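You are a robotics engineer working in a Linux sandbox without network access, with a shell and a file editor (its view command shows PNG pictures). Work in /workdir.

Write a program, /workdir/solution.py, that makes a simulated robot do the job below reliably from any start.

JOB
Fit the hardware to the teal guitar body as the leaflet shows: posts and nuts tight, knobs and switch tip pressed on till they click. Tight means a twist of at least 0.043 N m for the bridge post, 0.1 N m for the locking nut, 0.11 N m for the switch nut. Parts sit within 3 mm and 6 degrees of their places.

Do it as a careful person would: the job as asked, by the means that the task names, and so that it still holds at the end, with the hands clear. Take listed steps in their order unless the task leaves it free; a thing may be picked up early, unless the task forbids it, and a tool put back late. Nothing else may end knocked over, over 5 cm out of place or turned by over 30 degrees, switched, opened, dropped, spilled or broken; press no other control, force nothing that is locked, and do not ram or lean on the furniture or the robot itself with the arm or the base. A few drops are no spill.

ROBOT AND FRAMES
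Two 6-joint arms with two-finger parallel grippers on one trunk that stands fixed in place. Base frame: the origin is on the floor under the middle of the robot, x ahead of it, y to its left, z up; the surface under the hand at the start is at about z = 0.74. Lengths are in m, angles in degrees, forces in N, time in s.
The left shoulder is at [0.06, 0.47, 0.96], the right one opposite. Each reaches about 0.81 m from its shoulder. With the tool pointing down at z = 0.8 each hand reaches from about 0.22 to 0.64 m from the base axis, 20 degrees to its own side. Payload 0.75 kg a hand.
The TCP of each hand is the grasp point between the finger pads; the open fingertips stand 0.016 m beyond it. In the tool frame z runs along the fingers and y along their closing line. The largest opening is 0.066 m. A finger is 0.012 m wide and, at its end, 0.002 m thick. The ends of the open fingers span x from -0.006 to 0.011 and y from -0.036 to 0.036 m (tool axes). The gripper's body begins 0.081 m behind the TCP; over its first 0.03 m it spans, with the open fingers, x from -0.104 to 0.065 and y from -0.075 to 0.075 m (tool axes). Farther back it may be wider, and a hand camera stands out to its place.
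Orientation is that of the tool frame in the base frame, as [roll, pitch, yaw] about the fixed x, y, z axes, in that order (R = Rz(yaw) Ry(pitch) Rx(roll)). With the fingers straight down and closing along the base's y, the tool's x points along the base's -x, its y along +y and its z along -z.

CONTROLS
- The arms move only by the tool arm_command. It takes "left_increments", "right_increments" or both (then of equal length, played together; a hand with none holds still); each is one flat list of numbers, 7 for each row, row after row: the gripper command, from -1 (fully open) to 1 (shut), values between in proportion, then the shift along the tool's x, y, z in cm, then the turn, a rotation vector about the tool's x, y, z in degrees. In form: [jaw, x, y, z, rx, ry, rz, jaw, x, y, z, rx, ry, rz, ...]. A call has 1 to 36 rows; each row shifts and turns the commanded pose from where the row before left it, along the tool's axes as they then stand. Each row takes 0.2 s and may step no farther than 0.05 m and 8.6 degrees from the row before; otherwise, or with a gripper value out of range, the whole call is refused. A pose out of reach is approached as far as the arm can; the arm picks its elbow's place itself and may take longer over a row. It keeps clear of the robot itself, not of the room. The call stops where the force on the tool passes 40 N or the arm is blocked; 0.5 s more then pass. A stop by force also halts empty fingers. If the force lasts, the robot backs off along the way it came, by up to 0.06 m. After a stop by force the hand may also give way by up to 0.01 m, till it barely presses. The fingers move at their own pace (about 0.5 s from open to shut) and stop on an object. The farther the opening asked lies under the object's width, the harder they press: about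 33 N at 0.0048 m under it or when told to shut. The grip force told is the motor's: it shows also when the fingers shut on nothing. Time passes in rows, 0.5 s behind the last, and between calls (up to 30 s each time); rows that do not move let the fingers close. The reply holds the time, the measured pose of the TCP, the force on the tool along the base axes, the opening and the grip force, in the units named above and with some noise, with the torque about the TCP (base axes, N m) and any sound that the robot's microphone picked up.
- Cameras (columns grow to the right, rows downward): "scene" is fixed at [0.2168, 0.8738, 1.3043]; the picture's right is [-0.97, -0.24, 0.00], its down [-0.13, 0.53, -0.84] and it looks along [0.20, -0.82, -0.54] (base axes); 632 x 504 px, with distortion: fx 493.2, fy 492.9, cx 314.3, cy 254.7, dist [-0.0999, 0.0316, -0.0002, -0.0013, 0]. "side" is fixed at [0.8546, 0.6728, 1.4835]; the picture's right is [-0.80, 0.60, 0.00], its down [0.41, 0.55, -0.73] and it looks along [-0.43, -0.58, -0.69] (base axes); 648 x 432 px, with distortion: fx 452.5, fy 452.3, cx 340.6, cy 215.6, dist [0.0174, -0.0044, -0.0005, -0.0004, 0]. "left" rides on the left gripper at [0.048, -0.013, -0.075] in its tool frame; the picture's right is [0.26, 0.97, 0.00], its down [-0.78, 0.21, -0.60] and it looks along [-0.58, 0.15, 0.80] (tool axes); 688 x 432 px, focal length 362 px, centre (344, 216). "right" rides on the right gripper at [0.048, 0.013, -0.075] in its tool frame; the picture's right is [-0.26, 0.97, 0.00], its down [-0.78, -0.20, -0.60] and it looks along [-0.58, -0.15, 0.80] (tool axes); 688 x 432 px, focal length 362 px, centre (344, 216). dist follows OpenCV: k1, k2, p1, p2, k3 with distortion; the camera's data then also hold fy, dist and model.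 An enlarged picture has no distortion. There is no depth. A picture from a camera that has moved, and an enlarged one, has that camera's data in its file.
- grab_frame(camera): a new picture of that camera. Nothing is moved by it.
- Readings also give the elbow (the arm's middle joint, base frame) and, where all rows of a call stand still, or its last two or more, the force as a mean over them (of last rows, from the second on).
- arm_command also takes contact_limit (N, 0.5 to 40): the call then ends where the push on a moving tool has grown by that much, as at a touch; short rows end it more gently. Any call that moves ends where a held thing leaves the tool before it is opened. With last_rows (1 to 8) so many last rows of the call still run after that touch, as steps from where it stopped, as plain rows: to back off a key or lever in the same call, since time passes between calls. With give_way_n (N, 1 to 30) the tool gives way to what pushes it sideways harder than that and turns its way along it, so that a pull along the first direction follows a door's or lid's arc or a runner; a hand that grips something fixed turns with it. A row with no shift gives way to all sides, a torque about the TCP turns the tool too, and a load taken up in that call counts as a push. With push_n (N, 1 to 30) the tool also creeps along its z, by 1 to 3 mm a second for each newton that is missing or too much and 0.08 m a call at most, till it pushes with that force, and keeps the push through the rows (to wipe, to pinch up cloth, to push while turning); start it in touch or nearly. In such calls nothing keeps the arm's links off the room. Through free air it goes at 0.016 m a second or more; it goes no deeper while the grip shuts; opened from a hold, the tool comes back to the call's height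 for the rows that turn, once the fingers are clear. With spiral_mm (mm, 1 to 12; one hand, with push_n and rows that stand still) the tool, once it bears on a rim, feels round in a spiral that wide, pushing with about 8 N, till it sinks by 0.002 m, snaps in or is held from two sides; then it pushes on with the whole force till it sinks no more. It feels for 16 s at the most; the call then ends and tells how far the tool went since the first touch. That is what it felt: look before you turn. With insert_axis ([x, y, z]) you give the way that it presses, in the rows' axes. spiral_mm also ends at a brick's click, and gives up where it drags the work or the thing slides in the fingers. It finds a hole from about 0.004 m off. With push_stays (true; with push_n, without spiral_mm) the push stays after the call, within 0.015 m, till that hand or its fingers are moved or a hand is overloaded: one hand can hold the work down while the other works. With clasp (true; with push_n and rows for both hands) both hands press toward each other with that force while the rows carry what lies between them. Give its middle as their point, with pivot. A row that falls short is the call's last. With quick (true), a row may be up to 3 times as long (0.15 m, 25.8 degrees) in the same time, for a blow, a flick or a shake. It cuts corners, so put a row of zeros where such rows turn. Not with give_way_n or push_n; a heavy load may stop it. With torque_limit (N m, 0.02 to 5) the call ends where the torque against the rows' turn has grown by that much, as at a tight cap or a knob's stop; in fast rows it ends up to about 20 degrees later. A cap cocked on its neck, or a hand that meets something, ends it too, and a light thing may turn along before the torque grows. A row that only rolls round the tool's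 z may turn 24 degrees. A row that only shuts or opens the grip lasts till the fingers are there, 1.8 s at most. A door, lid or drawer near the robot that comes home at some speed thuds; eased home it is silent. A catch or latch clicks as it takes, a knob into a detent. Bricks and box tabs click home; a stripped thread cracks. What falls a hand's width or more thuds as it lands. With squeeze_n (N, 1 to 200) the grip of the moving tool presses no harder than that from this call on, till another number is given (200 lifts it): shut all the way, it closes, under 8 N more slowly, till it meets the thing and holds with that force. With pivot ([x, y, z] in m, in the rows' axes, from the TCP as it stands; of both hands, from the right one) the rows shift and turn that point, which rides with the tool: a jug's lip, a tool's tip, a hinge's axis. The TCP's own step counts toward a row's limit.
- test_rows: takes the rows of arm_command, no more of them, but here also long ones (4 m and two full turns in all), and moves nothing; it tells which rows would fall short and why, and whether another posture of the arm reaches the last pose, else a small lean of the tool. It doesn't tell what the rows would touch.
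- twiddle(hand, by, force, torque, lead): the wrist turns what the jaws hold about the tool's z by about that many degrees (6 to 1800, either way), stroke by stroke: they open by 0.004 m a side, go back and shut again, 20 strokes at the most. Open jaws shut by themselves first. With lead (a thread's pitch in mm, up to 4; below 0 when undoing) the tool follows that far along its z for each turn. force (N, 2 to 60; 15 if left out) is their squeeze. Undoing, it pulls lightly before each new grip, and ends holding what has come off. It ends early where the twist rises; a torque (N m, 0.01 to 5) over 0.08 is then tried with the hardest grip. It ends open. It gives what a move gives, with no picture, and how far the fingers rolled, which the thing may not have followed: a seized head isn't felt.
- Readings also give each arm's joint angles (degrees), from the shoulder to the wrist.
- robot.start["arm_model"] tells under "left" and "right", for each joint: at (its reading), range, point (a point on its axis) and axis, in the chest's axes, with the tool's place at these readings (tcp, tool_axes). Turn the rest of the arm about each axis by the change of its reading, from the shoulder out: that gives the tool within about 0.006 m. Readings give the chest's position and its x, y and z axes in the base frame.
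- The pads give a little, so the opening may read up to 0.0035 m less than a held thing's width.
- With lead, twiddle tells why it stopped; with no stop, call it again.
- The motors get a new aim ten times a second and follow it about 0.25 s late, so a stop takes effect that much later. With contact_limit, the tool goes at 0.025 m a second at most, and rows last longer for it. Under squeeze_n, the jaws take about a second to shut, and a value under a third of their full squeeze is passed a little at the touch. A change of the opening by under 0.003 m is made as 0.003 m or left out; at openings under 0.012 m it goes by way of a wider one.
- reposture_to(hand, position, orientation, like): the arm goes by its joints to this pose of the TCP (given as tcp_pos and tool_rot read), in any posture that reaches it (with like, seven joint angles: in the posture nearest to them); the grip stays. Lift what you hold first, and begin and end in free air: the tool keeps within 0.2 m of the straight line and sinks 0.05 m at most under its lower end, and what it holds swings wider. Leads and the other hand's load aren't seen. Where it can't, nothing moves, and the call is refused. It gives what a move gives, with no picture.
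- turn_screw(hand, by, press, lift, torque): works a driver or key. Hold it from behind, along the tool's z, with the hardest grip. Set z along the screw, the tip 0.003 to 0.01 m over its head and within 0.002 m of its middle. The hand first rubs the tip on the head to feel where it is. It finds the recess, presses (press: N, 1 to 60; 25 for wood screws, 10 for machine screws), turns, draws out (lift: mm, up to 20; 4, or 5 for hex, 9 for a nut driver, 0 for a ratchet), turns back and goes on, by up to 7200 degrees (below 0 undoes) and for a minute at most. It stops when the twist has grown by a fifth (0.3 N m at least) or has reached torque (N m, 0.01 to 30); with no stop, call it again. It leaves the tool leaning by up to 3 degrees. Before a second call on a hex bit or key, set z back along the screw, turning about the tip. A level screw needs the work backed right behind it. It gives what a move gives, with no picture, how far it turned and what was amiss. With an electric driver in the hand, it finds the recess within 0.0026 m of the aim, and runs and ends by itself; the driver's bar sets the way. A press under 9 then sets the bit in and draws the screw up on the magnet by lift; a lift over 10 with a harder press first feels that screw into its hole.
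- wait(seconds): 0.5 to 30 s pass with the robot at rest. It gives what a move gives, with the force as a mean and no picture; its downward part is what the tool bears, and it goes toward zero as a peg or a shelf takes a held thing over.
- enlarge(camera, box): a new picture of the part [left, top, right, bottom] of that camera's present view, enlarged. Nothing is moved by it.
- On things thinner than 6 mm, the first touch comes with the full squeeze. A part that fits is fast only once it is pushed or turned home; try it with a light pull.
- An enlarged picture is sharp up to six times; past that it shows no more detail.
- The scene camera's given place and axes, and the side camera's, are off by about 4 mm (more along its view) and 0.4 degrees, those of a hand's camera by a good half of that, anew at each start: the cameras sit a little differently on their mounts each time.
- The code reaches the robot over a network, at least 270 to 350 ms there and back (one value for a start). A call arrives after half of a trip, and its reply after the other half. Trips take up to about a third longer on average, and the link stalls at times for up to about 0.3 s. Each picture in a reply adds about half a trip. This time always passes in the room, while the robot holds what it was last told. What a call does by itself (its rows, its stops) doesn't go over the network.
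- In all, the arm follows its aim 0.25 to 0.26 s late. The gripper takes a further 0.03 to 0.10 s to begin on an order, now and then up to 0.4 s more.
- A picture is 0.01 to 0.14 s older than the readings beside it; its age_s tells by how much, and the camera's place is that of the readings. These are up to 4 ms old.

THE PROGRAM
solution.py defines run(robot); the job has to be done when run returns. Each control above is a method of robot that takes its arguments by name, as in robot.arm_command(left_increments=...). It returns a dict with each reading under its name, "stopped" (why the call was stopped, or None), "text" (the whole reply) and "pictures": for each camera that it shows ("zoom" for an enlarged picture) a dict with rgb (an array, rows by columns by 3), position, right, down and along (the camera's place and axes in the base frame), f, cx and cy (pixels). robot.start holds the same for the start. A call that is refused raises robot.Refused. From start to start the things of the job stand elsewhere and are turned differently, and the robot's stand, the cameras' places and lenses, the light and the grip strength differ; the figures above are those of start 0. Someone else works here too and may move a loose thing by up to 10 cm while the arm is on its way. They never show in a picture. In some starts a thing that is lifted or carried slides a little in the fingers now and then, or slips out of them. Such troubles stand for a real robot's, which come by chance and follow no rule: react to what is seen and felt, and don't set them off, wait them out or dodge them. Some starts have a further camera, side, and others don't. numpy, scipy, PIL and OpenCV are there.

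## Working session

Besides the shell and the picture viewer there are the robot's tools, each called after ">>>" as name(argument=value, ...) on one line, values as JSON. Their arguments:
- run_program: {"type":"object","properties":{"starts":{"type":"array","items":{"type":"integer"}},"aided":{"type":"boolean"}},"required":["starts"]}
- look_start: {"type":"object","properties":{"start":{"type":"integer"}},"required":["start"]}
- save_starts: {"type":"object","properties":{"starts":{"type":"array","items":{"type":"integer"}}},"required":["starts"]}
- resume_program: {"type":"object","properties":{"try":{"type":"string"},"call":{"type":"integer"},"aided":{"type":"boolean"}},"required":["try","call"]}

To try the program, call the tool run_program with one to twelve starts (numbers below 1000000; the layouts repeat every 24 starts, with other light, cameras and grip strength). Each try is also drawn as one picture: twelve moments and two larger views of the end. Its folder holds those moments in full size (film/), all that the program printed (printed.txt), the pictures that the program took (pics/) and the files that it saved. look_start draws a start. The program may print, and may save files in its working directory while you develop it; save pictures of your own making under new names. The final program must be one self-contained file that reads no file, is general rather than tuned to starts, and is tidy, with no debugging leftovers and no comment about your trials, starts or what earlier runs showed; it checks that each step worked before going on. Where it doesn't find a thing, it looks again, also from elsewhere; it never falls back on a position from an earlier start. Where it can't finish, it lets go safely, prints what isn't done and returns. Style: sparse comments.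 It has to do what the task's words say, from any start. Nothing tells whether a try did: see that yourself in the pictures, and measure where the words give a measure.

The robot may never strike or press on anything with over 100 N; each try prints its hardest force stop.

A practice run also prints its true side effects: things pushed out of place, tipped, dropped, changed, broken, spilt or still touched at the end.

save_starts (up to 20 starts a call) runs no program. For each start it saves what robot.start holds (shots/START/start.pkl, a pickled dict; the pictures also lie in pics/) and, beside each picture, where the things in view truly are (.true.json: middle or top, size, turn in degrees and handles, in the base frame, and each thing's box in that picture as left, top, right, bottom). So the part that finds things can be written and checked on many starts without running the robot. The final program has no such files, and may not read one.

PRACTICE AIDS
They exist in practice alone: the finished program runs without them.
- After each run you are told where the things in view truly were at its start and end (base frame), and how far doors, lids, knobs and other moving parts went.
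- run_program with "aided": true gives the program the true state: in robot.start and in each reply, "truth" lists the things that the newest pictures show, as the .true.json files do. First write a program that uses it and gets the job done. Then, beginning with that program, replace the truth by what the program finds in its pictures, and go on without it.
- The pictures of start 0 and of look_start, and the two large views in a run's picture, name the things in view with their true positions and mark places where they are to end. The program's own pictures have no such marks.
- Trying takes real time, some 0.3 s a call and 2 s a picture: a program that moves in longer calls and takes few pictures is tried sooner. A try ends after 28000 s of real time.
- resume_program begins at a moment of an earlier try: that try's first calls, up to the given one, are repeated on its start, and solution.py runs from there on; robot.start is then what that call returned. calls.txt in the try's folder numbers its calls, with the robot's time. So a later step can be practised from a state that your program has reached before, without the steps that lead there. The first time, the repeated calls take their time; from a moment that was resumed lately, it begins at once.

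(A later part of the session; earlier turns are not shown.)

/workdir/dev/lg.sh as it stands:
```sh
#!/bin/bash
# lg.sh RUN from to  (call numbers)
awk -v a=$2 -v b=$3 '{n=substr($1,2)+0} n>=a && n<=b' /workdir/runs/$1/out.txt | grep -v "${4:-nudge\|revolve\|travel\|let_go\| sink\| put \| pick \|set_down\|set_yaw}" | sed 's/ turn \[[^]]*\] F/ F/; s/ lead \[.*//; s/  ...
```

>>> run_program(starts=[18,10,12,20,1,17,19], aided=true)

```text
start 18: the program ran to its end; ended at 87 s after 46 calls; force stops 0; side effects: none; picture: runs/028_start18/film.png
truly, at the start (base frame, m): covered pickup middle [0.429, -0.407, 0.753], turned -52.0 degrees; pickup ring middle [0.62, -0.554, 0.744], turned 64.0 degrees; brass spacer middle [0.348, 0.25, 0.754], turned 2.0 degrees; covered pickup middle [0.433, -0.512, 0.753], turned -34.0 degrees; pickup ring middle [0.545, -0.371, 0.744], turned -163.0 degrees; brass spacer middle [0.507, 0.354, 0.754], turned -22.0 degrees; bridge middle [0.336, -0.485, 0.746], turned -96.0 degrees; tailpiece middle [0.33, -0.564, 0.747], turned -176.0 degrees; switch washer middle [0.485, 0.214, 0.759], turned -90.0 degrees; finger guard middle [0.71, -0.403, 0.755], turned -84.0 degrees; bridge post middle [0.527, 0.276, 0.758], turned 3.0 degrees; locking nut middle [0.577, 0.249, 0.756], turned 66.0 degrees; bridge post middle [0.464, 0.391, 0.747], turned -140.0 degrees; locking nut middle [0.66, 0.187, 0.746], turned -62.0 degrees; control knob middle [0.341, 0.215, 0.757], turned -157.0 degrees; control knob middle [0.428, 0.288, 0.757], turned -57.0 degrees
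truly, at the end (base frame, m): covered pickup middle [0.429, -0.407, 0.753], turned -52.0 degrees; pickup ring middle [0.62, -0.554, 0.744], turned 64.0 degrees; brass spacer middle [0.348, 0.25, 0.754], turned 2.0 degrees; covered pickup middle [0.433, -0.512, 0.753], turned -34.0 degrees; pickup ring middle [0.545, -0.371, 0.744], turned -163.0 degrees; brass spacer middle [0.507, 0.354, 0.754], turned -22.0 degrees; bridge middle [0.336, -0.485, 0.746], turned -96.0 degrees; tailpiece middle [0.33, -0.564, 0.747], turned -176.0 degrees; switch washer middle [0.485, 0.214, 0.759], turned -90.0 degrees; finger guard middle [0.415, -0.133, 0.799], turned -90.0 degrees; bridge post middle [0.527, 0.276, 0.758], turned 3.0 degrees; locking nut middle [0.577, 0.249, 0.756], turned 66.0 degrees; bridge post middle [0.464, 0.391, 0.747], turned -140.0 degrees; locking nut middle [0.66, 0.187, 0.746], turned -62.0 degrees; control knob middle [0.341, 0.215, 0.757], turned -157.0 degrees; control knob middle [0.428, 0.288, 0.757], turned -57.0 degrees
the finger guard has shifted in the fingers; trying again

start 10: the program ran to its end; ended at 663 s after 412 calls; force stops 0; side effects: none; picture: runs/028_start10/film.png
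truly, at the start (base frame, m): covered pickup middle [0.406, -0.242, 0.753], turned -21.0 degrees; pickup ring middle [0.512, -0.256, 0.744], turned -98.0 degrees; brass spacer middle [0.314, 0.458, 0.744], turned 121.0 degrees; covered pickup middle [0.423, -0.453, 0.753], turned 164.0 degrees; pickup ring middle [0.488, -0.358, 0.744], turned -105.0 degrees; brass spacer middle [0.574, 0.294, 0.754], turned -116.0 degrees; bridge middle [0.602, -0.441, 0.746], turned -146.0 degrees; tailpiece middle [0.343, -0.41, 0.747], turned 2.0 degrees; switch washer middle [0.485, 0.314, 0.759], turned -90.0 degrees; finger guard middle [0.692, -0.332, 0.755], turned -102.0 degrees; bridge post middle [0.512, 0.4, 0.758], turned -128.0 degrees; locking nut middle [0.486, 0.445, 0.756], turned -30.0 degrees; bridge post middle [0.434, 0.34, 0.758], turned -13.0 degrees; locking nut middle [0.728, 0.301, 0.746], turned 16.0 degrees; control knob middle [0.375, 0.271, 0.747], turned 14.0 degrees; control knob middle [0.58, 0.388, 0.757], turned 27.0 degrees
truly, at the end (base frame, m): covered pickup middle [0.406, -0.242, 0.753], turned -21.0 degrees; pickup ring middle [0.512, -0.256, 0.744], turned -98.0 degrees; brass spacer middle [0.314, 0.458, 0.744], turned 121.0 degrees; covered pickup middle [0.423, -0.453, 0.753], turned 164.0 degrees; pickup ring middle [0.488, -0.358, 0.744], turned -105.0 degrees; brass spacer middle [0.574, 0.294, 0.754], turned -116.0 degrees; bridge middle [0.602, -0.441, 0.746], turned -146.0 degrees; tailpiece middle [0.343, -0.41, 0.747], turned 2.0 degrees; switch washer middle [0.485, 0.314, 0.759], turned -90.0 degrees; finger guard middle [0.414, -0.034, 0.799], turned -90.0 degrees; bridge post middle [0.512, 0.4, 0.758], turned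 -128.0 degrees; locking nut middle [0.486, 0.445, 0.756], turned -30.0 degrees; bridge post middle [0.434, 0.34, 0.758], turned -13.0 degrees; locking nut middle [0.728, 0.301, 0.746], turned 16.0 degrees; control knob middle [0.375, 0.271, 0.747], turned 14.0 degrees; control knob middle [0.58, 0.388, 0.757], turned 27.0 degrees
the finger guard has shifted in the fingers; trying again
the finger guard does not go onto its place; trying again

start 12: the program ran to its end; ended at 852 s after 469 calls; force stops 0; side effects: none; picture: runs/028_start12/film.png
truly, at the start (base frame, m): covered pickup middle [0.354, -0.245, 0.753], turned -76.0 degrees; pickup ring middle [0.571, -0.296, 0.744], turned -29.0 degrees; brass spacer middle [0.712, 0.363, 0.744], turned 58.0 degrees; covered pickup middle [0.347, -0.318, 0.753], turned -69.0 degrees; pickup ring middle [0.362, -0.481, 0.744], turned 73.0 degrees; brass spacer middle [0.582, 0.383, 0.754], turned -166.0 degrees; bridge middle [0.362, -0.394, 0.746], turned 56.0 degrees; tailpiece middle [0.491, -0.404, 0.747], turned 54.0 degrees; switch washer middle [0.485, 0.314, 0.759], turned -90.0 degrees; finger guard middle [0.686, -0.306, 0.755], turned -51.0 degrees; bridge post middle [0.611, 0.327, 0.758], turned 105.0 degrees; locking nut middle [0.362, 0.275, 0.746], turned -135.0 degrees; bridge post middle [0.491, 0.4, 0.758], turned 163.0 degrees; locking nut middle [0.61, 0.275, 0.746], turned -82.0 degrees; control knob middle [0.381, 0.375, 0.757], turned 12.0 degrees; control knob middle [0.302, 0.413, 0.747], turned 131.0 degrees
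truly, at the end (base frame, m): covered pickup middle [0.354, -0.245, 0.753], turned -76.0 degrees; pickup ring middle [0.571, -0.296, 0.744], turned -29.0 degrees; brass spacer middle [0.712, 0.363, 0.744], turned 58.0 degrees; covered pickup middle [0.347, -0.318, 0.753], turned -69.0 degrees; pickup ring middle [0.362, -0.481, 0.744], turned 73.0 degrees; brass spacer middle [0.582, 0.383, 0.754], turned -166.0 degrees; bridge middle [0.362, -0.394, 0.746], turned 56.0 degrees; tailpiece middle [0.49, -0.404, 0.747], turned 54.0 degrees; switch washer middle [0.485, 0.314, 0.759], turned -90.0 degrees; finger guard middle [0.415, -0.034, 0.799], turned -90.0 degrees; bridge post middle [0.611, 0.327, 0.758], turned 105.0 degrees; locking nut middle [0.362, 0.275, 0.746], turned -135.0 degrees; bridge post middle [0.491, 0.4, 0.758], turned 163.0 degrees; locking nut middle [0.61, 0.275, 0.746], turned -82.0 degrees; control knob middle [0.381, 0.375, 0.757], turned 12.0 degrees; control knob middle [0.302, 0.413, 0.747], turned 131.0 degrees

start 20: the program ran to its end; ended at 1104 s after 574 calls; force stops 0; side effects: none; picture: runs/028_start20/film.png
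truly, at the start (base frame, m): covered pickup middle [0.435, -0.35, 0.753], turned 65.0 degrees; pickup ring middle [0.482, -0.442, 0.744], turned 104.0 degrees; brass spacer middle [0.322, 0.282, 0.744], turned -128.0 degrees; covered pickup middle [0.466, -0.554, 0.753], turned -32.0 degrees; pickup ring middle [0.639, -0.525, 0.744], turned -82.0 degrees; brass spacer middle [0.392, 0.243, 0.754], turned 100.0 degrees; bridge middle [0.374, -0.468, 0.746], turned -7.0 degrees; tailpiece middle [0.78, -0.405, 0.747], turned -172.0 degrees; switch washer middle [0.485, 0.214, 0.759], turned -90.0 degrees; finger guard middle [0.667, -0.421, 0.755], turned -81.0 degrees; bridge post middle [0.396, 0.32, 0.758], turned -75.0 degrees; locking nut middle [0.518, 0.304, 0.756], turned 5.0 degrees; bridge post middle [0.408, 0.284, 0.758], turned -133.0 degrees; locking nut middle [0.342, 0.33, 0.756], turned -17.0 degrees; control knob middle [0.409, 0.176, 0.753], turned -51.0 degrees; control knob middle [0.638, 0.299, 0.753], turned -26.0 degrees
truly, at the end (base frame, m): covered pickup middle [0.435, -0.35, 0.753], turned 65.0 degrees; pickup ring middle [0.482, -0.442, 0.744], turned 104.0 degrees; brass spacer middle [0.322, 0.282, 0.744], turned -128.0 degrees; covered pickup middle [0.466, -0.554, 0.753], turned -32.0 degrees; pickup ring middle [0.639, -0.525, 0.744], turned -82.0 degrees; brass spacer middle [0.392, 0.243, 0.754], turned 100.0 degrees; bridge middle [0.374, -0.468, 0.746], turned -7.0 degrees; tailpiece middle [0.489, 0.02, 0.798], turned -90.0 degrees; switch washer middle [0.485, 0.214, 0.759], turned -90.0 degrees; finger guard middle [0.667, -0.421, 0.755], turned -81.0 degrees; bridge post middle [0.396, 0.32, 0.758], turned -75.0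 degrees; locking nut middle [0.518, 0.304, 0.756], turned 5.0 degrees; bridge post middle [0.408, 0.284, 0.758], turned -133.0 degrees; locking nut middle [0.342, 0.33, 0.756], turned -17.0 degrees; control knob middle [0.409, 0.176, 0.753], turned -51.0 degrees; control knob middle [0.638, 0.299, 0.753], turned -26.0 degrees
the tailpiece is not where it was; trying again
the fingers missed the tailpiece; trying again
the fingers missed the tailpiece; trying again
the tailpiece is not where it was; trying again
there is no way to take the tailpiece; trying again

start 1: the program ran to its end; ended at 1107 s after 614 calls; force stops 0; side effects: none; picture: runs/028_start1/film.png
truly, at the start (base frame, m): covered pickup middle [0.586, -0.436, 0.753], turned 69.0 degrees; pickup ring middle [0.375, -0.236, 0.744], turned -85.0 degrees; brass spacer middle [0.628, 0.314, 0.754], turned 114.0 degrees; covered pickup middle [0.427, -0.448, 0.753], turned 53.0 degrees; pickup ring middle [0.504, -0.35, 0.744], turned -84.0 degrees; brass spacer middle [0.398, 0.466, 0.744], turned -18.0 degrees; bridge middle [0.361, -0.338, 0.746], turned -170.0 degrees; tailpiece middle [0.698, -0.287, 0.747], turned 34.0 degrees; switch washer middle [0.485, 0.314, 0.759], turned -90.0 degrees; finger guard middle [0.606, -0.274, 0.755], turned -105.0 degrees; bridge post middle [0.662, 0.266, 0.748], turned 143.0 degrees; locking nut middle [0.513, 0.431, 0.756], turned 149.0 degrees; bridge post middle [0.528, 0.394, 0.758], turned 176.0 degrees; locking nut middle [0.586, 0.37, 0.756], turned 130.0 degrees; control knob middle [0.402, 0.421, 0.757], turned -90.0 degrees; control knob middle [0.304, 0.308, 0.747], turned -74.0 degrees
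truly, at the end (base frame, m): covered pickup middle [0.586, -0.436, 0.753], turned 69.0 degrees; pickup ring middle [0.375, -0.236, 0.744], turned -85.0 degrees; brass spacer middle [0.628, 0.314, 0.754], turned 114.0 degrees; covered pickup middle [0.427, -0.448, 0.753], turned 53.0 degrees; pickup ring middle [0.504, -0.35, 0.744], turned -84.0 degrees; brass spacer middle [0.398, 0.466, 0.744], turned -18.0 degrees; bridge middle [0.361, -0.338, 0.746], turned -170.0 degrees; tailpiece middle [0.49, 0.12, 0.798], turned -90.0 degrees; switch washer middle [0.485, 0.314, 0.759], turned -90.0 degrees; finger guard middle [0.606, -0.274, 0.755], turned -105.0 degrees; bridge post middle [0.662, 0.266, 0.748], turned 143.0 degrees; locking nut middle [0.513, 0.431, 0.756], turned 149.0 degrees; bridge post middle [0.528, 0.394, 0.758], turned 176.0 degrees; locking nut middle [0.586, 0.37, 0.756], turned 130.0 degrees; control knob middle [0.402, 0.421, 0.757], turned -90.0 degrees; control knob middle [0.304, 0.308, 0.747], turned -74.0 degrees
the tailpiece is not where it was; trying again
there is no way to take the tailpiece; trying again
there is no way to take the tailpiece; trying again

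start 17: the program ran to its end; ended at 1101 s after 687 calls; force stops 0; side effects: gh tailpiece is still touched; picture: runs/028_start17/film.png
truly, at the start (base frame, m): covered pickup middle [0.387, -0.427, 0.753], turned -52.0 degrees; pickup ring middle [0.539, -0.191, 0.744], turned -114.0 degrees; brass spacer middle [0.513, 0.323, 0.744], turned -150.0 degrees; covered pickup middle [0.513, -0.382, 0.753], turned 95.0 degrees; pickup ring middle [0.485, -0.271, 0.744], turned -90.0 degrees; brass spacer middle [0.529, 0.462, 0.754], turned -40.0 degrees; bridge middle [0.337, -0.274, 0.746], turned -25.0 degrees; tailpiece middle [0.713, -0.322, 0.747], turned -15.0 degrees; switch washer middle [0.485, 0.364, 0.759], turned -90.0 degrees; finger guard middle [0.625, -0.318, 0.755], turned -101.0 degrees; bridge post middle [0.661, 0.319, 0.748], turned -175.0 degrees; locking nut middle [0.495, 0.447, 0.756], turned -88.0 degrees; bridge post middle [0.304, 0.209, 0.748], turned 53.0 degrees; locking nut middle [0.441, 0.366, 0.756], turned -175.0 degrees; control knob middle [0.588, 0.352, 0.757], turned 160.0 degrees; control knob middle [0.498, 0.5, 0.757], turned 17.0 degrees
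truly, at the end (base frame, m): covered pickup middle [0.387, -0.427, 0.753], turned -52.0 degrees; pickup ring middle [0.539, -0.191, 0.744], turned -114.0 degrees; brass spacer middle [0.513, 0.323, 0.744], turned -150.0 degrees; covered pickup middle [0.513, -0.382, 0.753], turned 95.0 degrees; pickup ring middle [0.485, -0.271, 0.744], turned -90.0 degrees; brass spacer middle [0.529, 0.462, 0.754], turned -40.0 degrees; bridge middle [0.337, -0.274, 0.746], turned -25.0 degrees; tailpiece middle [0.491, 0.171, 0.821], turned -90.0 degrees; switch washer middle [0.485, 0.364, 0.759], turned -90.0 degrees; finger guard middle [0.625, -0.318, 0.755], turned -101.0 degrees; bridge post middle [0.661, 0.319, 0.748], turned -175.0 degrees; locking nut middle [0.495, 0.447, 0.756], turned -88.0 degrees; bridge post middle [0.304, 0.209, 0.748], turned 53.0 degrees; locking nut middle [0.441, 0.366, 0.756], turned -175.0 degrees; control knob middle [0.588, 0.352, 0.757], turned 160.0 degrees; control knob middle [0.498, 0.5, 0.757], turned 17.0 degrees
the tailpiece has shifted in the fingers; trying again
the tailpiece does not go onto its place; trying again
the tailpiece has shifted in the fingers; trying again
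the tailpiece does not go onto its place; trying again

start 19: the program ran to its end; ended at 667 s after 396 calls; force stops 0; side effects: none; picture: runs/028_start19/film.png
truly, at the start (base frame, m): covered pickup middle [0.371, -0.243, 0.753], turned 82.0 degrees; pickup ring middle [0.494, -0.292, 0.744], turned 28.0 degrees; brass spacer middle [0.445, 0.421, 0.754], turned 52.0 degrees; covered pickup middle [0.34, -0.318, 0.753], turned -82.0 degrees; pickup ring middle [0.726, -0.307, 0.744], turned -162.0 degrees; brass spacer middle [0.314, 0.094, 0.744], turned 55.0 degrees; bridge middle [0.359, -0.456, 0.746], turned 173.0 degrees; tailpiece middle [0.467, -0.463, 0.747], turned 98.0 degrees; switch washer middle [0.485, 0.314, 0.759], turned -90.0 degrees; finger guard middle [0.626, -0.27, 0.755], turned -93.0 degrees; bridge post middle [0.311, 0.278, 0.748], turned -72.0 degrees; locking nut middle [0.571, 0.488, 0.748], turned -17.0 degrees; bridge post middle [0.527, 0.262, 0.748], turned 84.0 degrees; locking nut middle [0.497, 0.43, 0.756], turned -45.0 degrees; control knob middle [0.3, 0.35, 0.747], turned -106.0 degrees; control knob middle [0.299, 0.437, 0.747], turned 100.0 degrees
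truly, at the end (base frame, m): covered pickup middle [0.49, 0.031, 0.791], turned -90.0 degrees; pickup ring middle [0.489, 0.03, 0.794], turned -90.0 degrees; brass spacer middle [0.445, 0.421, 0.754], turned 52.0 degrees; covered pickup middle [0.489, -0.069, 0.791], turned 90.0 degrees; pickup ring middle [0.489, -0.069, 0.794], turned 90.0 degrees; brass spacer middle [0.314, 0.094, 0.744], turned 55.0 degrees; bridge middle [0.359, -0.456, 0.746], turned 173.0 degrees; tailpiece middle [0.467, -0.463, 0.747], turned 98.0 degrees; switch washer middle [0.485, 0.314, 0.759], turned -90.0 degrees; finger guard middle [0.626, -0.27, 0.755], turned -93.0 degrees; bridge post middle [0.311, 0.278, 0.748], turned -72.0 degrees; locking nut middle [0.571, 0.488, 0.748], turned -17.0 degrees; bridge post middle [0.527, 0.262, 0.748], turned 84.0 degrees; locking nut middle [0.497, 0.43, 0.756], turned -45.0 degrees; control knob middle [0.3, 0.35, 0.747], turned -106.0 degrees; control knob middle [0.299, 0.437, 0.747], turned 100.0 degrees
the pickup has shifted in the fingers; trying again
```

```bash
cd /workdir; dev/lg.sh 028_start20 330 600
```

```text
[331 620s] spot 0s (P[ 781.8 -418. 737.3] t0.2 y100.5, 0.6433) s26 was P[ 782. -417.9 737.1] t0.2 y100.5
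[334 625s] home 3s miss [-0.62 -0.07 0.22]
[337 628s] check_load 0s 0.6348 s27 grip [-9.18 -0.07 11.64] axis [ 0.73 0. -0.69] q[ 2. 62. 51. 18. 22. 156.] open 58.0 sq 32
[337 628s] plan_place 0s Place(P[489.8 14.9 796.7] t0.0 y-0.4) 
[341 635s] aim_by 6s [0.6 0.14 0. ] s29
[342 635s] check_load 0s 0.6967 s30 grip [-9.07 -0.3 10.98] axis [ 0.73 0. -0.69] q[34. 46. 72. 57. 46. 86.] open 58.0 sq 34
[345 641s] home 3s miss [-0.47 -0.03 0.5 ]
[348 645s] bear 2.0 got [-0.69 -0.89 -1.82] z 811.6 F [ 5.2 2.3 -1.8]
[349 646s] bear 2.0 got [-1.25 -0.11 -3.48] z 808.1 F [2.2 1.4 1.8]
[350 647s] bear 2.0 got [ 0.28 -0.35 -2.56] z 805.6 F [-3.1 -1.5 0.7]
[351 649s] bear 2.0 got [ 0.14 0.02 -2.1 ] z 803.5 F [-1.9 -0.4 1.3]
[352 650s] bear 2.0 got [-0.11 0.09 -2.43] z 801.0 F [-1.6 -1.3 1.4]
[353 651s] bear 2.0 got [ 0.12 -0.08 -2.16] z 798.9 F [-1.3 -0.3 0.9]
[354 652s] bear 2.0 got [ 0.01 0.08 -2.73] z 796.2 F [-1.5 -1.9 1.3]
[354 652s] settle 9s -0.0005239 
[357 656s] spot 0s (P[491.8 12.5 796.4] t0.0 y179.4, 0.4739) s31 was P[490.4 15.1 796.7] t0.0 y179.6
[357 656s] plan_take 0s (left, P[491.8 12.5 796.4] t0.0 y-0.6, P[-2.1 0. 15.7] t150.0 y180.0, 0.018) tailpiece
[361 667s] spot 0s (P[494.1 12.8 796.1] t0.0 y-0.5, 0.2843) s32 was P[491.8 12.5 796.4] t0.0 y-0.6
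[363 671s] recover 4s 
[370 690s] confirm 19s 
[401 750s] examine 38s 
[413 765s] examine 14s 
[430 811s] examine 46s 
[447 855s] examine 44s 
[460 878s] examine 22s 
[460 878s] hunt 166s 
[460 878s] search 207s 
[460 878s] plan_take 0s tailpiece
[462 888s] recover 10s 
[462 888s] confirm 0s 
[478 913s] examine 15s 
[487 928s] examine 15s 
[487 928s] hunt 30s 
[487 928s] search 40s 
[487 928s] plan_take 0s (left, P[489.8 14.7 788.8] t0.0 y-0.4, P[-4.9 0. 20.7] t150.0 y180.0, 0.018) tailpiece
[490 934s] spot 0s (P[489.3 14.6 789.2] t0.0 y-0.6, 0.641) s104 was P[489.8 14.7 788.8] t0.0 y-0.4
[495 943s] home 6s miss [-1.55 -1.51 0.42]
[498 946s] check_load 0s 0.54 s105 grip [3.82 0.42 2.26] axis [-0.5 0.01 -0.86] q[ 55. 52. 54. -31. 59. 66.] open 17.0 sq 33
[498 946s] plan_place 0s Place(P[489.8 14.9 796.7] t0.0 y-0.4) 
[502 950s] aim_by 4s [-1.44 -0.09 0. ] s107
[503 950s] check_load 0s 0.5348 s108 grip [3.92 0.42 2.2 ] axis [-0.5 0.01 -0.86] q[ 62. 50. 58. -33. 62. 74.] open 17.0 sq 33
[510 963s] home 8s miss [ 0.11 -0.53 -0.77]
[515 970s] bear 2.0 got [-1.24 1.21 -6.41] z 802.5 F [ 5.8 -6.9 -2.7]
[516 971s] bear 2.0 got [ 0.07 0.04 -1.97] z 800.5 F [ 2.2 -0.8 1.5]
[517 972s] bear 2.0 got [-0.13 -0.12 -1.01] z 799.5 F [-0.8 0.9 0.2]
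[518 973s] bear 2.0 got [ 0.12 0.13 -0.57] z 799.0 F [-0.3 3.5 0.9]
[519 974s] bear 4.5 got [-0.1 0.15 -2.55] z 796.4 F [ 0.5 -0.1 0.9]
[519 974s] settle 6s -0.0002744 
[523 980s] spot 0s (P[481.6 14.6 796.6] t0.0 y0.9, 0.1765) s109 was P[488.4 14.8 796.7] t0.0 y-0.4
[531 1003s] confirm 23s 
[559 1060s] examine 36s 
[574 1104s] Traceback (most recent call last):
```

```bash
cd /workdir; dev/lg.sh 028_start1 300 700 | cut -c1-170
```

```text
[303 548s] spot 0s (P[313. -53.7 740.4] t0.0 y-89.4, 0.6093) s28 was P[312.1 -54.2 740. ] t0.0 y-89.6
[307 555s] home 5s miss [-0.48 0.5 -0.53]
[310 558s] check_load 0s 0.5339 s29 grip [ 1.59 -0.29 4.56] axis [-0.12 -0.01 -0.99] q[ 64. 55. 54. 4. 65. -24.] open 17.2 sq 31
[310 558s] plan_place 0s Place(P[493.1 125.6 797.7] t0.0 y0.6) 
[314 565s] aim_by 6s [0.03 0.3 0. ] s31
[315 565s] check_load 0s 0.4467 s32 grip [ 1.77 -0.27 5.03] axis [-0.11 -0. -0.99] q[43. 43. 66. -4. 66. 49.] open 17.2 sq 31
[322 576s] home 8s miss [-0.5 0.07 -0.8 ]
[329 585s] settle 0s -0.0003559 
[332 589s] spot 0s (P[487.1 125.6 797.7] t0.0 y0.7, 0.3146) s33 was P[493.1 125.9 797.7] t0.0 y0.6
[339 604s] confirm 14s 
[351 625s] hunt 0s 
[351 625s] search 36s 
[351 625s] plan_take 0s (left, P[492.5 125.3 790.5] t0.0 y0.7, P[ 3.3 0. 17.3] t180.0 y180.0, 0.018) tailpiece
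[354 634s] spot 0s (P[492.8 125.8 790.8] t0.0 y0.7, 0.6028) s43 was P[492.5 125.3 790.5] t0.0 y0.7
[362 645s] home 10s miss [-0.05 -0.3 0.17]
[365 649s] check_load 0s 0.5429 s44 grip [ 0.13 -0.43 1.17] axis [ 0.01 0. -1. ] q[39. 49. 55. 1. 77. 43.] open 17.2 sq 31
[365 649s] plan_place 0s Place(P[493.1 125.6 797.7] t0.0 y0.6) 
[369 652s] aim_by 3s [0.1 0.32 0. ] s46
[370 652s] check_load 0s 0.5535 s47 grip [ 0.09 -0.43 1.23] axis [ 0.01 0. -1. ] q[41. 50. 52. 1. 78. 45.] open 17.2 sq 31
[374 659s] home 4s miss [ 0.34 -0.3 1.92]
[379 666s] settle 0s 7.54e-05 
[382 670s] spot 0s (P[488. 126.2 797.8] t0.0 y1.0, 0.3311) s48 was P[493.2 126. 797.7] t0.0 y0.6
[389 688s] confirm 18s 
[389 688s] search 18s 
[389 688s] plan_take 0s (left, P[493.1 125.6 792.3] t2.6 y1.0, P[ 3.3 0. 18.7] t180.0 y180.0, 0.018) tailpiece
[392 696s] spot 0s (P[491.3 125.8 792.2] t2.6 y0.9, 0.6656) s52 was P[493.1 125.6 792.3] t2.6 y1.0
[397 704s] home 6s miss [ 0.68 -0.28 0.64]
[400 708s] check_load 0s 0.5367 s53 grip [-2.19 -0.4 2.52] axis [-0.01 -0.02 -1. ] q[38. 47. 60. 2. 72. 42.] open 17.2 sq 31
[400 708s] plan_place 0s Place(P[493.1 125.6 797.7] t0.0 y0.6) 
[404 711s] aim_by 3s [-0.09 0.08 0. ] s55
[405 711s] check_load 0s 0.5393 s56 grip [-2.52 -0.36 2.69] axis [-0.01 -0.02 -1. ] q[41. 48. 56. 1. 75. 45.] open 17.2 sq 31
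[410 720s] home 5s miss [-0.11 -0.07 -0.06]
[414 725s] settle 0s -0.0008616 
[417 730s] spot 0s (P[491.7 125.6 797.7] t0.0 y0.8, 0.3399) s57 was P[493. 125.7 797.7] t0.0 y0.6
[424 744s] confirm 15s 
[436 765s] hunt 0s 
[436 765s] search 35s 
[436 765s] plan_take 0s (left, P[492.8 125.9 790.2] t0.0 y0.9, P[ 3.3 0. 17.3] t180.0 y180.0, 0.018) tailpiece
[439 774s] spot 0s (P[492.8 126.5 790.5] t0.0 y0.9, 0.5925) s67 was P[492.8 125.9 790.2] t0.0 y0.9
[444 782s] home 6s miss [-0.55 -0.01 -0.66]
[447 785s] check_load 0s 0.5411 s68 grip [ 0.75 -0.42 0.88] axis [-0. 0. -1.] q[39. 49. 55. 0. 75. 43.] open 17.2 sq 31
[447 785s] plan_place 0s Place(P[493.1 125.6 797.7] t0.0 y0.6) 
[451 789s] aim_by 4s [0.24 0.5 0. ] s70
[452 789s] check_load 0s 0.5249 s71 grip [ 0.76 -0.42 0.84] axis [-0. 0. -1.] q[41. 50. 52. 1. 77. 45.] open 17.2 sq 31
[456 796s] home 4s miss [-0.04 -0.11 -0.33]
[461 803s] settle 0s -0.0001439 
[464 808s] spot 0s (P[492.7 126.2 797.8] t0.0 y0.9, 0.3158) s72 was P[493.3 126.1 797.7] t0.0 y0.6
[471 824s] confirm 17s 
[481 841s] hunt 0s 
[481 841s] search 34s 
[481 841s] plan_take 0s tailpiece
[483 850s] recover 8s 
[487 860s] confirm 10s 
[497 880s] hunt 0s 
[497 880s] search 31s 
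[497 880s] plan_take 0s (left, P[492.8 124.8 790.2] t0.0 y2.3, P[ 3.3 0. 17.3] t180.0 y180.0, 0.018) tailpiece
[500 890s] spot 0s (P[493.1 126.4 790.5] t0.0 y0.8, 0.5643) s88 was P[492.8 124.8 790.2] t0.0 y2.3
[504 897s] home 5s miss [-0.04 -0.67 0.1 ]
[507 900s] check_load 0s 0.5357 s89 grip [ 0.1 -0.41 -0.14] axis [ 0.01 -0. -1. ] q[39. 49. 55. 1. 76. 43.] open 17.2 sq 31
[507 900s] plan_place 0s Place(P[493.1 125.6 797.7] t0.0 y0.6) 
[511 904s] aim_by 3s [0.44 0.32 0. ] s91
[512 904s] check_load 0s 0.5312 s92 grip [ 0.13 -0.41 -0.13] axis [ 0.01 -0. -1. ] q[41. 50. 53. 1. 76. 45.] open 17.2 sq 31
[514 909s] home 1s miss [-0.17 0.39 -0.41]
[521 917s] settle 0s -0.0008664 
[524 922s] spot 0s (P[493.5 125.8 797.8] t0.0 y0.9, 0.3089) s93 was P[493.5 126. 797.7] t0.0 y0.6
[531 941s] confirm 19s 
[547 969s] hunt 0s 
[547 969s] search 47s 
[547 969s] plan_take 0s (left, P[492.7 125.5 789.8] t0.0 y0.9, P[ 3.3 0. 19.9] t180.0 y180.0, 0.018) tailpiece
[550 980s] spot 0s (P[492.6 125.9 790.1] t0.0 y0.8, 0.5639) s105 was P[492.7 125.5 789.8] t0.0 y0.9
[554 987s] home 5s miss [-0.16 -0.77 -0.59]
[557 990s] check_load 0s 0.5309 s106 grip [-0.34 -0.44 2.96] axis [ 0.01 0. -1. ] q[39. 49. 55. 0. 76. 43.] open 17.2 sq 31
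[557 990s] plan_place 0s Place(P[493.1 125.6 797.7] t0.0 y0.6) 
[561 994s] aim_by 3s [0.25 0.19 0. ] s108
[562 994s] check_load 0s 0.5453 s109 grip [-0.31 -0.46 2.9 ] axis [ 0.01 0. -1. ] q[41. 50. 53. 1. 78. 45.] open 17.2 sq 31
[566 1001s] home 4s miss [-0.39 -0.36 -0.3 ]
[572 1009s] settle 0s -0.0004871 
[575 1013s] spot 0s (P[491.5 126.2 797.8] t0.0 y1.0, 0.3398) s110 was P[493.3 125.8 797.7] t0.0 y0.6
[582 1029s] confirm 16s 
[594 1050s] hunt 0s 
[594 1050s] search 38s 
[594 1050s] plan_take 0s tailpiece
[596 1060s] recover 9s 
[601 1076s] confirm 17s 
[613 1096s] hunt 0s 
[613 1096s] search 37s 
[613 1096s] plan_take 0s (left, P[490.9 125.6 789.7] t0.0 y2.1, P[ 3.3 0. 19.9] t180.0 y180.0, 0.018) tailpiece
[614 1107s] Traceback (most recent call last):
```

```bash
cd /workdir; grep -n "=====" runs/028_start{20,1,17,10}/out.txt; dev/lg.sh 028_start20 235 331 | cut -c1-190; echo; dev/lg.sh 028_start1 200 303 | cut -c1-190
```

```text
runs/028_start20/out.txt:21:[247 441s] ===== TAILPIECES
runs/028_start1/out.txt:21:[206 321s] ===== TAILPIECES
runs/028_start17/out.txt:21:[251 441s] ===== TAILPIECES
runs/028_start10/out.txt:21:[206 341s] ===== GUARDS
[247 441s] finger guard (array([ 664.64, -424.86, 754.81]), 0)
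[247 441s] pickup ring (array([ 479.41, -447.42, 742.83]), 0)
[247 441s] pickup ring (array([ 635.47, -530.62, 742.03]), 0)
[247 441s] pickup (array([ 462.79, -558.32, 751.07]), 0)
[247 441s] pickup (array([ 432.59, -354.64, 751.86]), 0)
[247 441s] tailpiece (array([ 775.62, -410.31, 747.17]), 0)
[247 441s] bridge (array([ 371.18, -472.11, 743.56]), 0)
[247 441s] bridge post (array([409.39, 280.11, 755.82]), 90)
[247 441s] bridge post (array([398.27, 315.98, 755.98]), 91)
[247 441s] spacer (array([323.1, 278.2, 743.8]), 1)
[247 441s] spacer (array([393.41, 238.95, 752.62]), 0)
[247 441s] locking nut (array([343.73, 326.82, 754.7 ]), 0)
[247 441s] locking nut (array([519.8 , 299.57, 754.6 ]), 1)
[247 441s] knob (array([633.8 , 355.03, 752.85]), 38)
[247 441s] knob (array([536.26, 171.31, 752.46]), 35)
[247 441s] knob (array([639.43, 293.49, 752.08]), 31)
[247 441s] knob None
[247 441s] switch tip (array([585.38, 276.21, 753.1 ]), 88)
[247 441s] switch washer (array([485.99, 209.36, 757.83]), 0)
[247 441s] switch nut (array([543.99, 209.07, 759.93]), 0)
[247 441s] ===== TAILPIECES
[247 441s] plan_take 0s (right, P[ 775.6 -410.3 739.7] t0.0 y-82.2, P[ -0. -11.4 29.1] t135.0 y-90.0, 0.058) tailpiece
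[251 458s] spot 0s (P[ 775.1 -409.2 739.8] t0.0 y-82.7, 0.2087) s0 was P[ 775.6 -410.3 739.7] t0.0 y-82.2
[253 462s] recover 4s 
[259 474s] confirm 12s 
[259 474s] search 12s 
[259 474s] plan_take 0s (right, P[ 776.7 -411.4 737.9] t0.2 y97.6, P[ 0. 16.1 24.4] t135.0 y-90.0, 0.058) tailpiece
[262 482s] spot 0s (P[ 776.5 -411.8 737.9] t0.2 y97.6, 0.662) s4 was P[ 776.7 -411.4 737.9] t0.2 y97.6
[270 494s] home 9s miss [-0.24 1. -0.86]
[274 500s] recover 5s 
[281 515s] confirm 14s 
[306 557s] examine 23s 
[306 557s] hunt 23s 
[306 557s] search 57s 
[306 557s] plan_take 0s (right, P[ 780.8 -419.7 738.2] t0.0 y100.2, P[ 0. 16.1 24.4] t135.0 y-90.0, 0.058) tailpiece
[310 573s] spot 0s (P[ 780.6 -420.1 738.1] t0.0 y100.1, 0.6766) s22 was P[ 780.8 -419.7 738.2] t0.0 y100.2
[316 582s] home 7s miss [ 1.8 -0.65 0.09]
[320 589s] recover 5s 
[327 604s] confirm 15s 
[327 604s] search 15s 
[327 604s] plan_take 0s (right, P[ 782. -417.9 737.1] t0.2 y100.5, P[ 0. 16.1 24.4] t135.0 y-90.0, 0.058) tailpiece
[331 620s] spot 0s (P[ 781.8 -418. 737.3] t0.2 y100.5, 0.6433) s26 was P[ 782. -417.9 737.1] t0.2 y100.5

[206 321s] finger guard (array([ 615.14, -266.46, 757.12]), 0)
[206 321s] pickup ring (array([ 510.96, -344.62, 745.69]), 0)
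[206 321s] pickup ring (array([ 380.93, -232.12, 744.7 ]), 0)
[206 321s] pickup (array([ 594.6 , -430.2 , 754.82]), 0)
[206 321s] pickup (array([ 434. , -443.82, 754.54]), 0)
[206 321s] tailpiece (array([ 705.74, -279.87, 749. ]), 0)
[206 321s] bridge (array([ 367.15, -334.17, 745.86]), 0)
[206 321s] bridge post (array([663.07, 273.45, 749.44]), 89)
[206 321s] bridge post (array([528.04, 399.73, 758.43]), 92)
[206 321s] spacer (array([628.39, 321.12, 755.19]), 1)
[206 321s] spacer (array([396.47, 470. , 744.8 ]), 1)
[206 321s] locking nut (array([585.86, 376.44, 757.1 ]), 1)
[206 321s] locking nut (array([512.04, 436.32, 754.86]), 5)
[206 321s] knob (array([603.66, 282.92, 754.31]), 33)
[206 321s] knob (array([401.04, 425.11, 758.03]), 0)
[206 321s] knob (array([303.61, 399.75, 748.1 ]), 0)
[206 321s] knob (array([303.84, 311.09, 747.83]), 1)
[206 321s] switch tip (array([524.49, 272.52, 745.67]), 88)
[206 321s] switch washer (array([485.3 , 319.6 , 759.24]), 0)
[206 321s] switch nut (array([543.29, 320.44, 761.34]), 0)
[206 321s] ===== TAILPIECES
[206 321s] plan_take 0s (right, P[ 705.7 -279.9 741.5] t0.0 y124.9, P[12.4 2.9 15.7] t142.5 y-147.0, 0.03458) tailpiece
[210 356s] spot 0s (P[ 704.6 -280.9 742.2] t0.0 y124.7, 0.4809) s0 was P[ 705.7 -279.9 741.5] t0.0 y124.9
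[214 363s] home 5s miss [-0.58 0.17 0.35]
[217 366s] check_load 0s 0.175 s1 grip [-4.71 4.37 2.7 ] axis [ 0.6 0.01 -0.8 ] q[ 26. 64. 44. -39. 52. -115.] open 17.2 sq 31
[217 366s] plan_place 0s Place(P[524. -20. 789.7] t0.0 y157.5) 
[219 373s] aim_by 6s [0. 0. 0.] s1
[220 373s] check_load 0s 0.2061 s2 grip [-4.71 4.37 2.7 ] axis [ 0.6 0.01 -0.8 ] q[ 54. 52. 62. -40. 44. -116.] open 17.2 sq 31
[223 378s] home 3s miss [-0.2 0.2 0.5]
[228 384s] spot 0s (P[524. -20.2 789.7] t0.0 y157.7, 0.02955) s3 was P[524. -20. 789.7] t0.0 y157.5
[235 399s] confirm 15s 
[249 423s] hunt 0s 
[249 423s] search 38s 
[249 423s] plan_take 0s (right, P[528.2 -13.9 790. ] t0.0 y11.1, P[-6.3 0. 23.1] t150.0 y180.0, 0.018) tailpiece
[252 438s] spot 0s (P[528.9 -14.4 790.3] t0.0 y11.0, 0.5935) s14 was P[528.2 -13.9 790. ] t0.0 y11.1
[257 446s] home 6s miss [-0.57 0.66 -0.21]
[260 449s] check_load 0s 0.5136 s15 grip [3.78 0.07 5.52] axis [-0.49 -0.01 -0.87] q[ 51. 55. 50. -26. 56. 48.] open 17.2 sq 31
[260 449s] plan_place 0s Place(P[332. 0. 740.7] t0.0 y90.0) 
[262 456s] aim_by 7s [0. 0. 0.] s15
[263 456s] check_load 0s 0.6164 s16 grip [4.21 0.04 5. ] axis [-0.49 0. -0.87] q[ 57. 38. 97. 33. 26. -65.] open 17.2 sq 31
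[266 461s] home 3s miss [-1.76 0.23 -0.69]
[272 469s] spot 0s (P[332.1 -1. 740.9] t0.0 y90.1, 0.6479) s17 was P[332. 0. 740.7] t0.0 y90.0
[272 469s] plan_take 0s (left, P[332.1 -1. 740.9] t0.0 y-89.9, P[ 3.3 0. 18.7] t180.0 y180.0, 0.018) tailpiece
[276 480s] spot 0s (P[330.9 -1.3 741. ] t0.0 y-90.2, 0.04219) s18 was P[332.1 -1. 740.9] t0.0 y-89.9
[278 484s] recover 4s 
[286 505s] confirm 21s 
[299 533s] hunt 0s 
[299 533s] search 50s 
[299 533s] plan_take 0s (left, P[312.1 -54.2 740. ] t0.0 y-89.6, P[ 1.4 0. 20.2] t172.5 y180.0, 0.018) tailpiece
[303 548s] spot 0s (P[313. -53.7 740.4] t0.0 y-89.4, 0.6093) s28 was P[312.1 -54.2 740. ] t0.0 y-89.6
```

```bash
cd /workdir; dev/lg.sh 028_start17 200 420 | cut -c1-190
```

```text
[251 441s] finger guard (array([ 623.37, -314.71, 754.74]), 0)
[251 441s] pickup ring (array([ 481.47, -268.87, 743.07]), 0)
[251 441s] pickup ring (array([ 536.23, -189.24, 742.76]), 0)
[251 441s] pickup (array([ 509.98, -379.77, 751.99]), 0)
[251 441s] pickup (array([ 383.56, -424.96, 752.12]), 0)
[251 441s] tailpiece (array([ 709.62, -320.77, 746.09]), 0)
[251 441s] bridge (array([ 334.38, -271.7 , 743.61]), 0)
[251 441s] bridge post (array([657.55, 322.62, 746.8 ]), 89)
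[251 441s] bridge post (array([301.38, 209.64, 746.88]), 90)
[251 441s] spacer (array([509.23, 325.2 , 742.92]), 1)
[251 441s] spacer (array([523.88, 464.47, 751.8 ]), 2)
[251 441s] locking nut (array([489.92, 449.33, 754.13]), 2)
[251 441s] locking nut (array([436.91, 368.81, 754.3 ]), 5)
[251 441s] knob (array([300.56, 279.83, 746.29]), 0)
[251 441s] knob (array([583.44, 354.93, 754.82]), 0)
[251 441s] knob (array([563.03, 426.96, 754.88]), 0)
[251 441s] knob (array([492.74, 502.46, 755.83]), 0)
[251 441s] switch tip (array([365.6 , 326.02, 743.69]), 88)
[251 441s] switch washer (array([480.99, 366.13, 757.44]), 0)
[251 441s] switch nut (array([538.99, 366.39, 759.54]), 0)
[251 441s] ===== TAILPIECES
[251 441s] plan_take 0s (right, P[ 709.6 -320.8 738.6] t0.0 y75.7, P[-10.1 0.9 20.1] t135.0 y163.0, 0.02384) tailpiece
[254 454s] spot 0s (P[ 710.6 -321.1 738.7] t0.0 y75.7, 0.5534) s0 was P[ 709.6 -320.8 738.6] t0.0 y75.7
[263 468s] home 11s miss [-0.99 -0.38 -0.41]
[266 471s] check_load 0s 0.5045 s1 grip [4.71 0.24 3.18] axis [-0.69 -0.01 -0.72] q[ 3. 64. 48. 45. 51. -81.] open 17.2 sq 33
[266 471s] plan_place 0s Place(P[444. 24. 787.8] t0.0 y0.0) 
[268 479s] aim_by 8s [0. 0. 0.] s1
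[269 479s] check_load 0s 0.5115 s2 grip [6.37 0.21 2.6 ] axis [-0.71 -0.02 -0.71] q[ 66. 54. 61. -53. 56. 93.] open 17.2 sq 33
[271 483s] home 1s miss [0.15 0.43 0.6 ]
[277 490s] spot 0s (P[446.2 24. 788.2] t0.0 y-0.2, 0.6014) s3 was P[444. 24. 787.8] t0.0 y0.0
[277 490s] plan_take 0s (left, P[446.2 24. 788.2] t0.0 y-0.2, P[-0.5 0. 20.3] t165.0 y180.0, 0.018) tailpiece
[281 500s] spot 0s (P[447.8 24.4 788.5] t0.0 y-0.0, 0.6335) s4 was P[446.2 24. 788.2] t0.0 y-0.2
[284 506s] home 3s miss [ 1.44 -2.74 0.02]
[287 509s] check_load 0s 0.5175 s5 grip [1.05 0.29 2.59] axis [-0.26 0. -0.96] q[ 54. 50. 54. -15. 67. 54.] open 17.2 sq 33
[287 509s] plan_place 0s Place(P[487.8 172. 795.8] t0.0 y0.1) 
[291 514s] aim_by 5s [0.2 0.65 0. ] s7
[292 514s] check_load 0s 0.5143 s8 grip [0.79 0.41 3.08] axis [-0.26 0. -0.96] q[ 45. 30. 90. -16. 49. 48.] open 17.2 sq 33
[295 521s] home 3s miss [0.03 0.15 1.24]
[300 527s] settle 0s 0.0002077 
[303 532s] spot 0s (P[488.9 172.6 795.8] t0.0 y-0.1, 0.3057) s9 was P[488. 172.7 795.8] t0.0 y0.1
[310 545s] confirm 14s 
[320 563s] hunt 0s 
[320 563s] search 31s 
[320 563s] plan_take 0s (left, P[487.4 172.8 787.6] t0.0 y-0.2, P[ 3.3 0. 18.7] t180.0 y180.0, 0.018) tailpiece
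[323 571s] spot 0s (P[487.5 172.9 788. ] t0.0 y-0.2, 0.5494) s18 was P[487.4 172.8 787.6] t0.0 y-0.2
[331 583s] home 10s miss [ 0.61 -0.67 1. ]
[334 586s] check_load 0s 0.5345 s19 grip [-0.37 0.42 0.25] axis [-0.02 0.01 -1. ] q[36. 42. 70. -2. 68. 31.] open 17.2 sq 33
[334 586s] plan_place 0s Place(P[487.8 172. 795.8] t0.0 y0.1) 
[338 590s] aim_by 3s [-0.07 0.48 0. ] s21
[339 590s] check_load 0s 0.5217 s22 grip [-0.42 0.38 0.31] axis [-0.02 0.01 -1. ] q[39. 40. 72. -3. 67. 35.] open 17.2 sq 33
[346 601s] home 8s miss [-0.43 -0.43 -0.72]
[352 609s] settle 0s -0.0001106 
[356 614s] spot 0s (P[486.2 172.7 796. ] t0.0 y0.2, 0.3265) s23 was P[487.8 172.5 795.8] t0.0 y0.1
[363 630s] confirm 16s 
[373 651s] hunt 0s 
[373 651s] search 36s 
[373 651s] plan_take 0s (left, P[487.1 173.1 788. ] t0.0 y0.1, P[ 3.3 0. 18.7] t180.0 y180.0, 0.018) tailpiece
[376 659s] spot 0s (P[487.4 173.2 788.1] t0.0 y-0.0, 0.5761) s32 was P[487.1 173.1 788. ] t0.0 y0.1
[381 668s] home 6s miss [ 0.94 -0.99 1.16]
[384 671s] check_load 0s 0.5204 s33 grip [-0.94 0.39 0.11] axis [-0.01 0.01 -1. ] q[36. 42. 70. -2. 68. 32.] open 17.2 sq 33
[384 671s] plan_place 0s Place(P[487.8 172. 795.8] t0.0 y0.1) 
[388 674s] aim_by 3s [-0.09 0.83 0. ] s35
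[389 674s] check_load 0s 0.5214 s36 grip [-0.92 0.36 0.1 ] axis [-0.01 0.01 -1. ] q[40. 40. 71. -3. 67. 36.] open 17.2 sq 33
[392 681s] home 3s miss [ 0.04 -0.3 0.92]
[395 684s] bear 2.0 got [-0.16 0.52 -2.2 ] z 807.5 F [-3.5 3.9 0. ]
[396 686s] bear 2.0 got [ 0.04 -0. -1.45] z 806.0 F [-4.7 2.7 0.9]
[397 687s] bear 2.0 got [ 0.11 0. -2.02] z 804.0 F [ 2.9 -3. 1.2]
[398 688s] bear 2.0 got [-0.14 -0.07 -1.09] z 802.9 F [ 0.7 -1.7 1.3]
[399 689s] bear 2.0 got [-0.03 -0.08 -1.32] z 801.6 F [ 0.9 -2.5 0.9]
[400 690s] bear 2.0 got [ 0.08 0.12 -1.3 ] z 800.3 F [ 1.7 -1. 1.6]
[401 692s] bear 2.0 got [ 0.1 0.01 -1.66] z 798.6 F [ 0.6 -1.6 1.9]
[402 693s] bear 2.0 got [-0.31 0.07 -3.13] z 795.5 F [-1.1 0.3 0.9]
[402 693s] settle 10s -0.0003443 
[405 697s] spot 0s (P[486.1 172.7 795.8] t0.0 y-0.4, 0.3295) s37 was P[487.7 172.8 795.8] t0.0 y0.1
[412 715s] confirm 18s 
[412 715s] search 18s 
[412 715s] plan_take 0s (left, P[487.9 172. 790.9] t3.9 y-1.2, P[ 3.3 0. 17.3] t180.0 y180.0, 0.018) tailpiece
[415 722s] spot 0s (P[483.1 173.2 790.8] t3.9 y0.3, 0.4253) s41 was P[487.9 172. 790.9] t3.9 y-1.2
```

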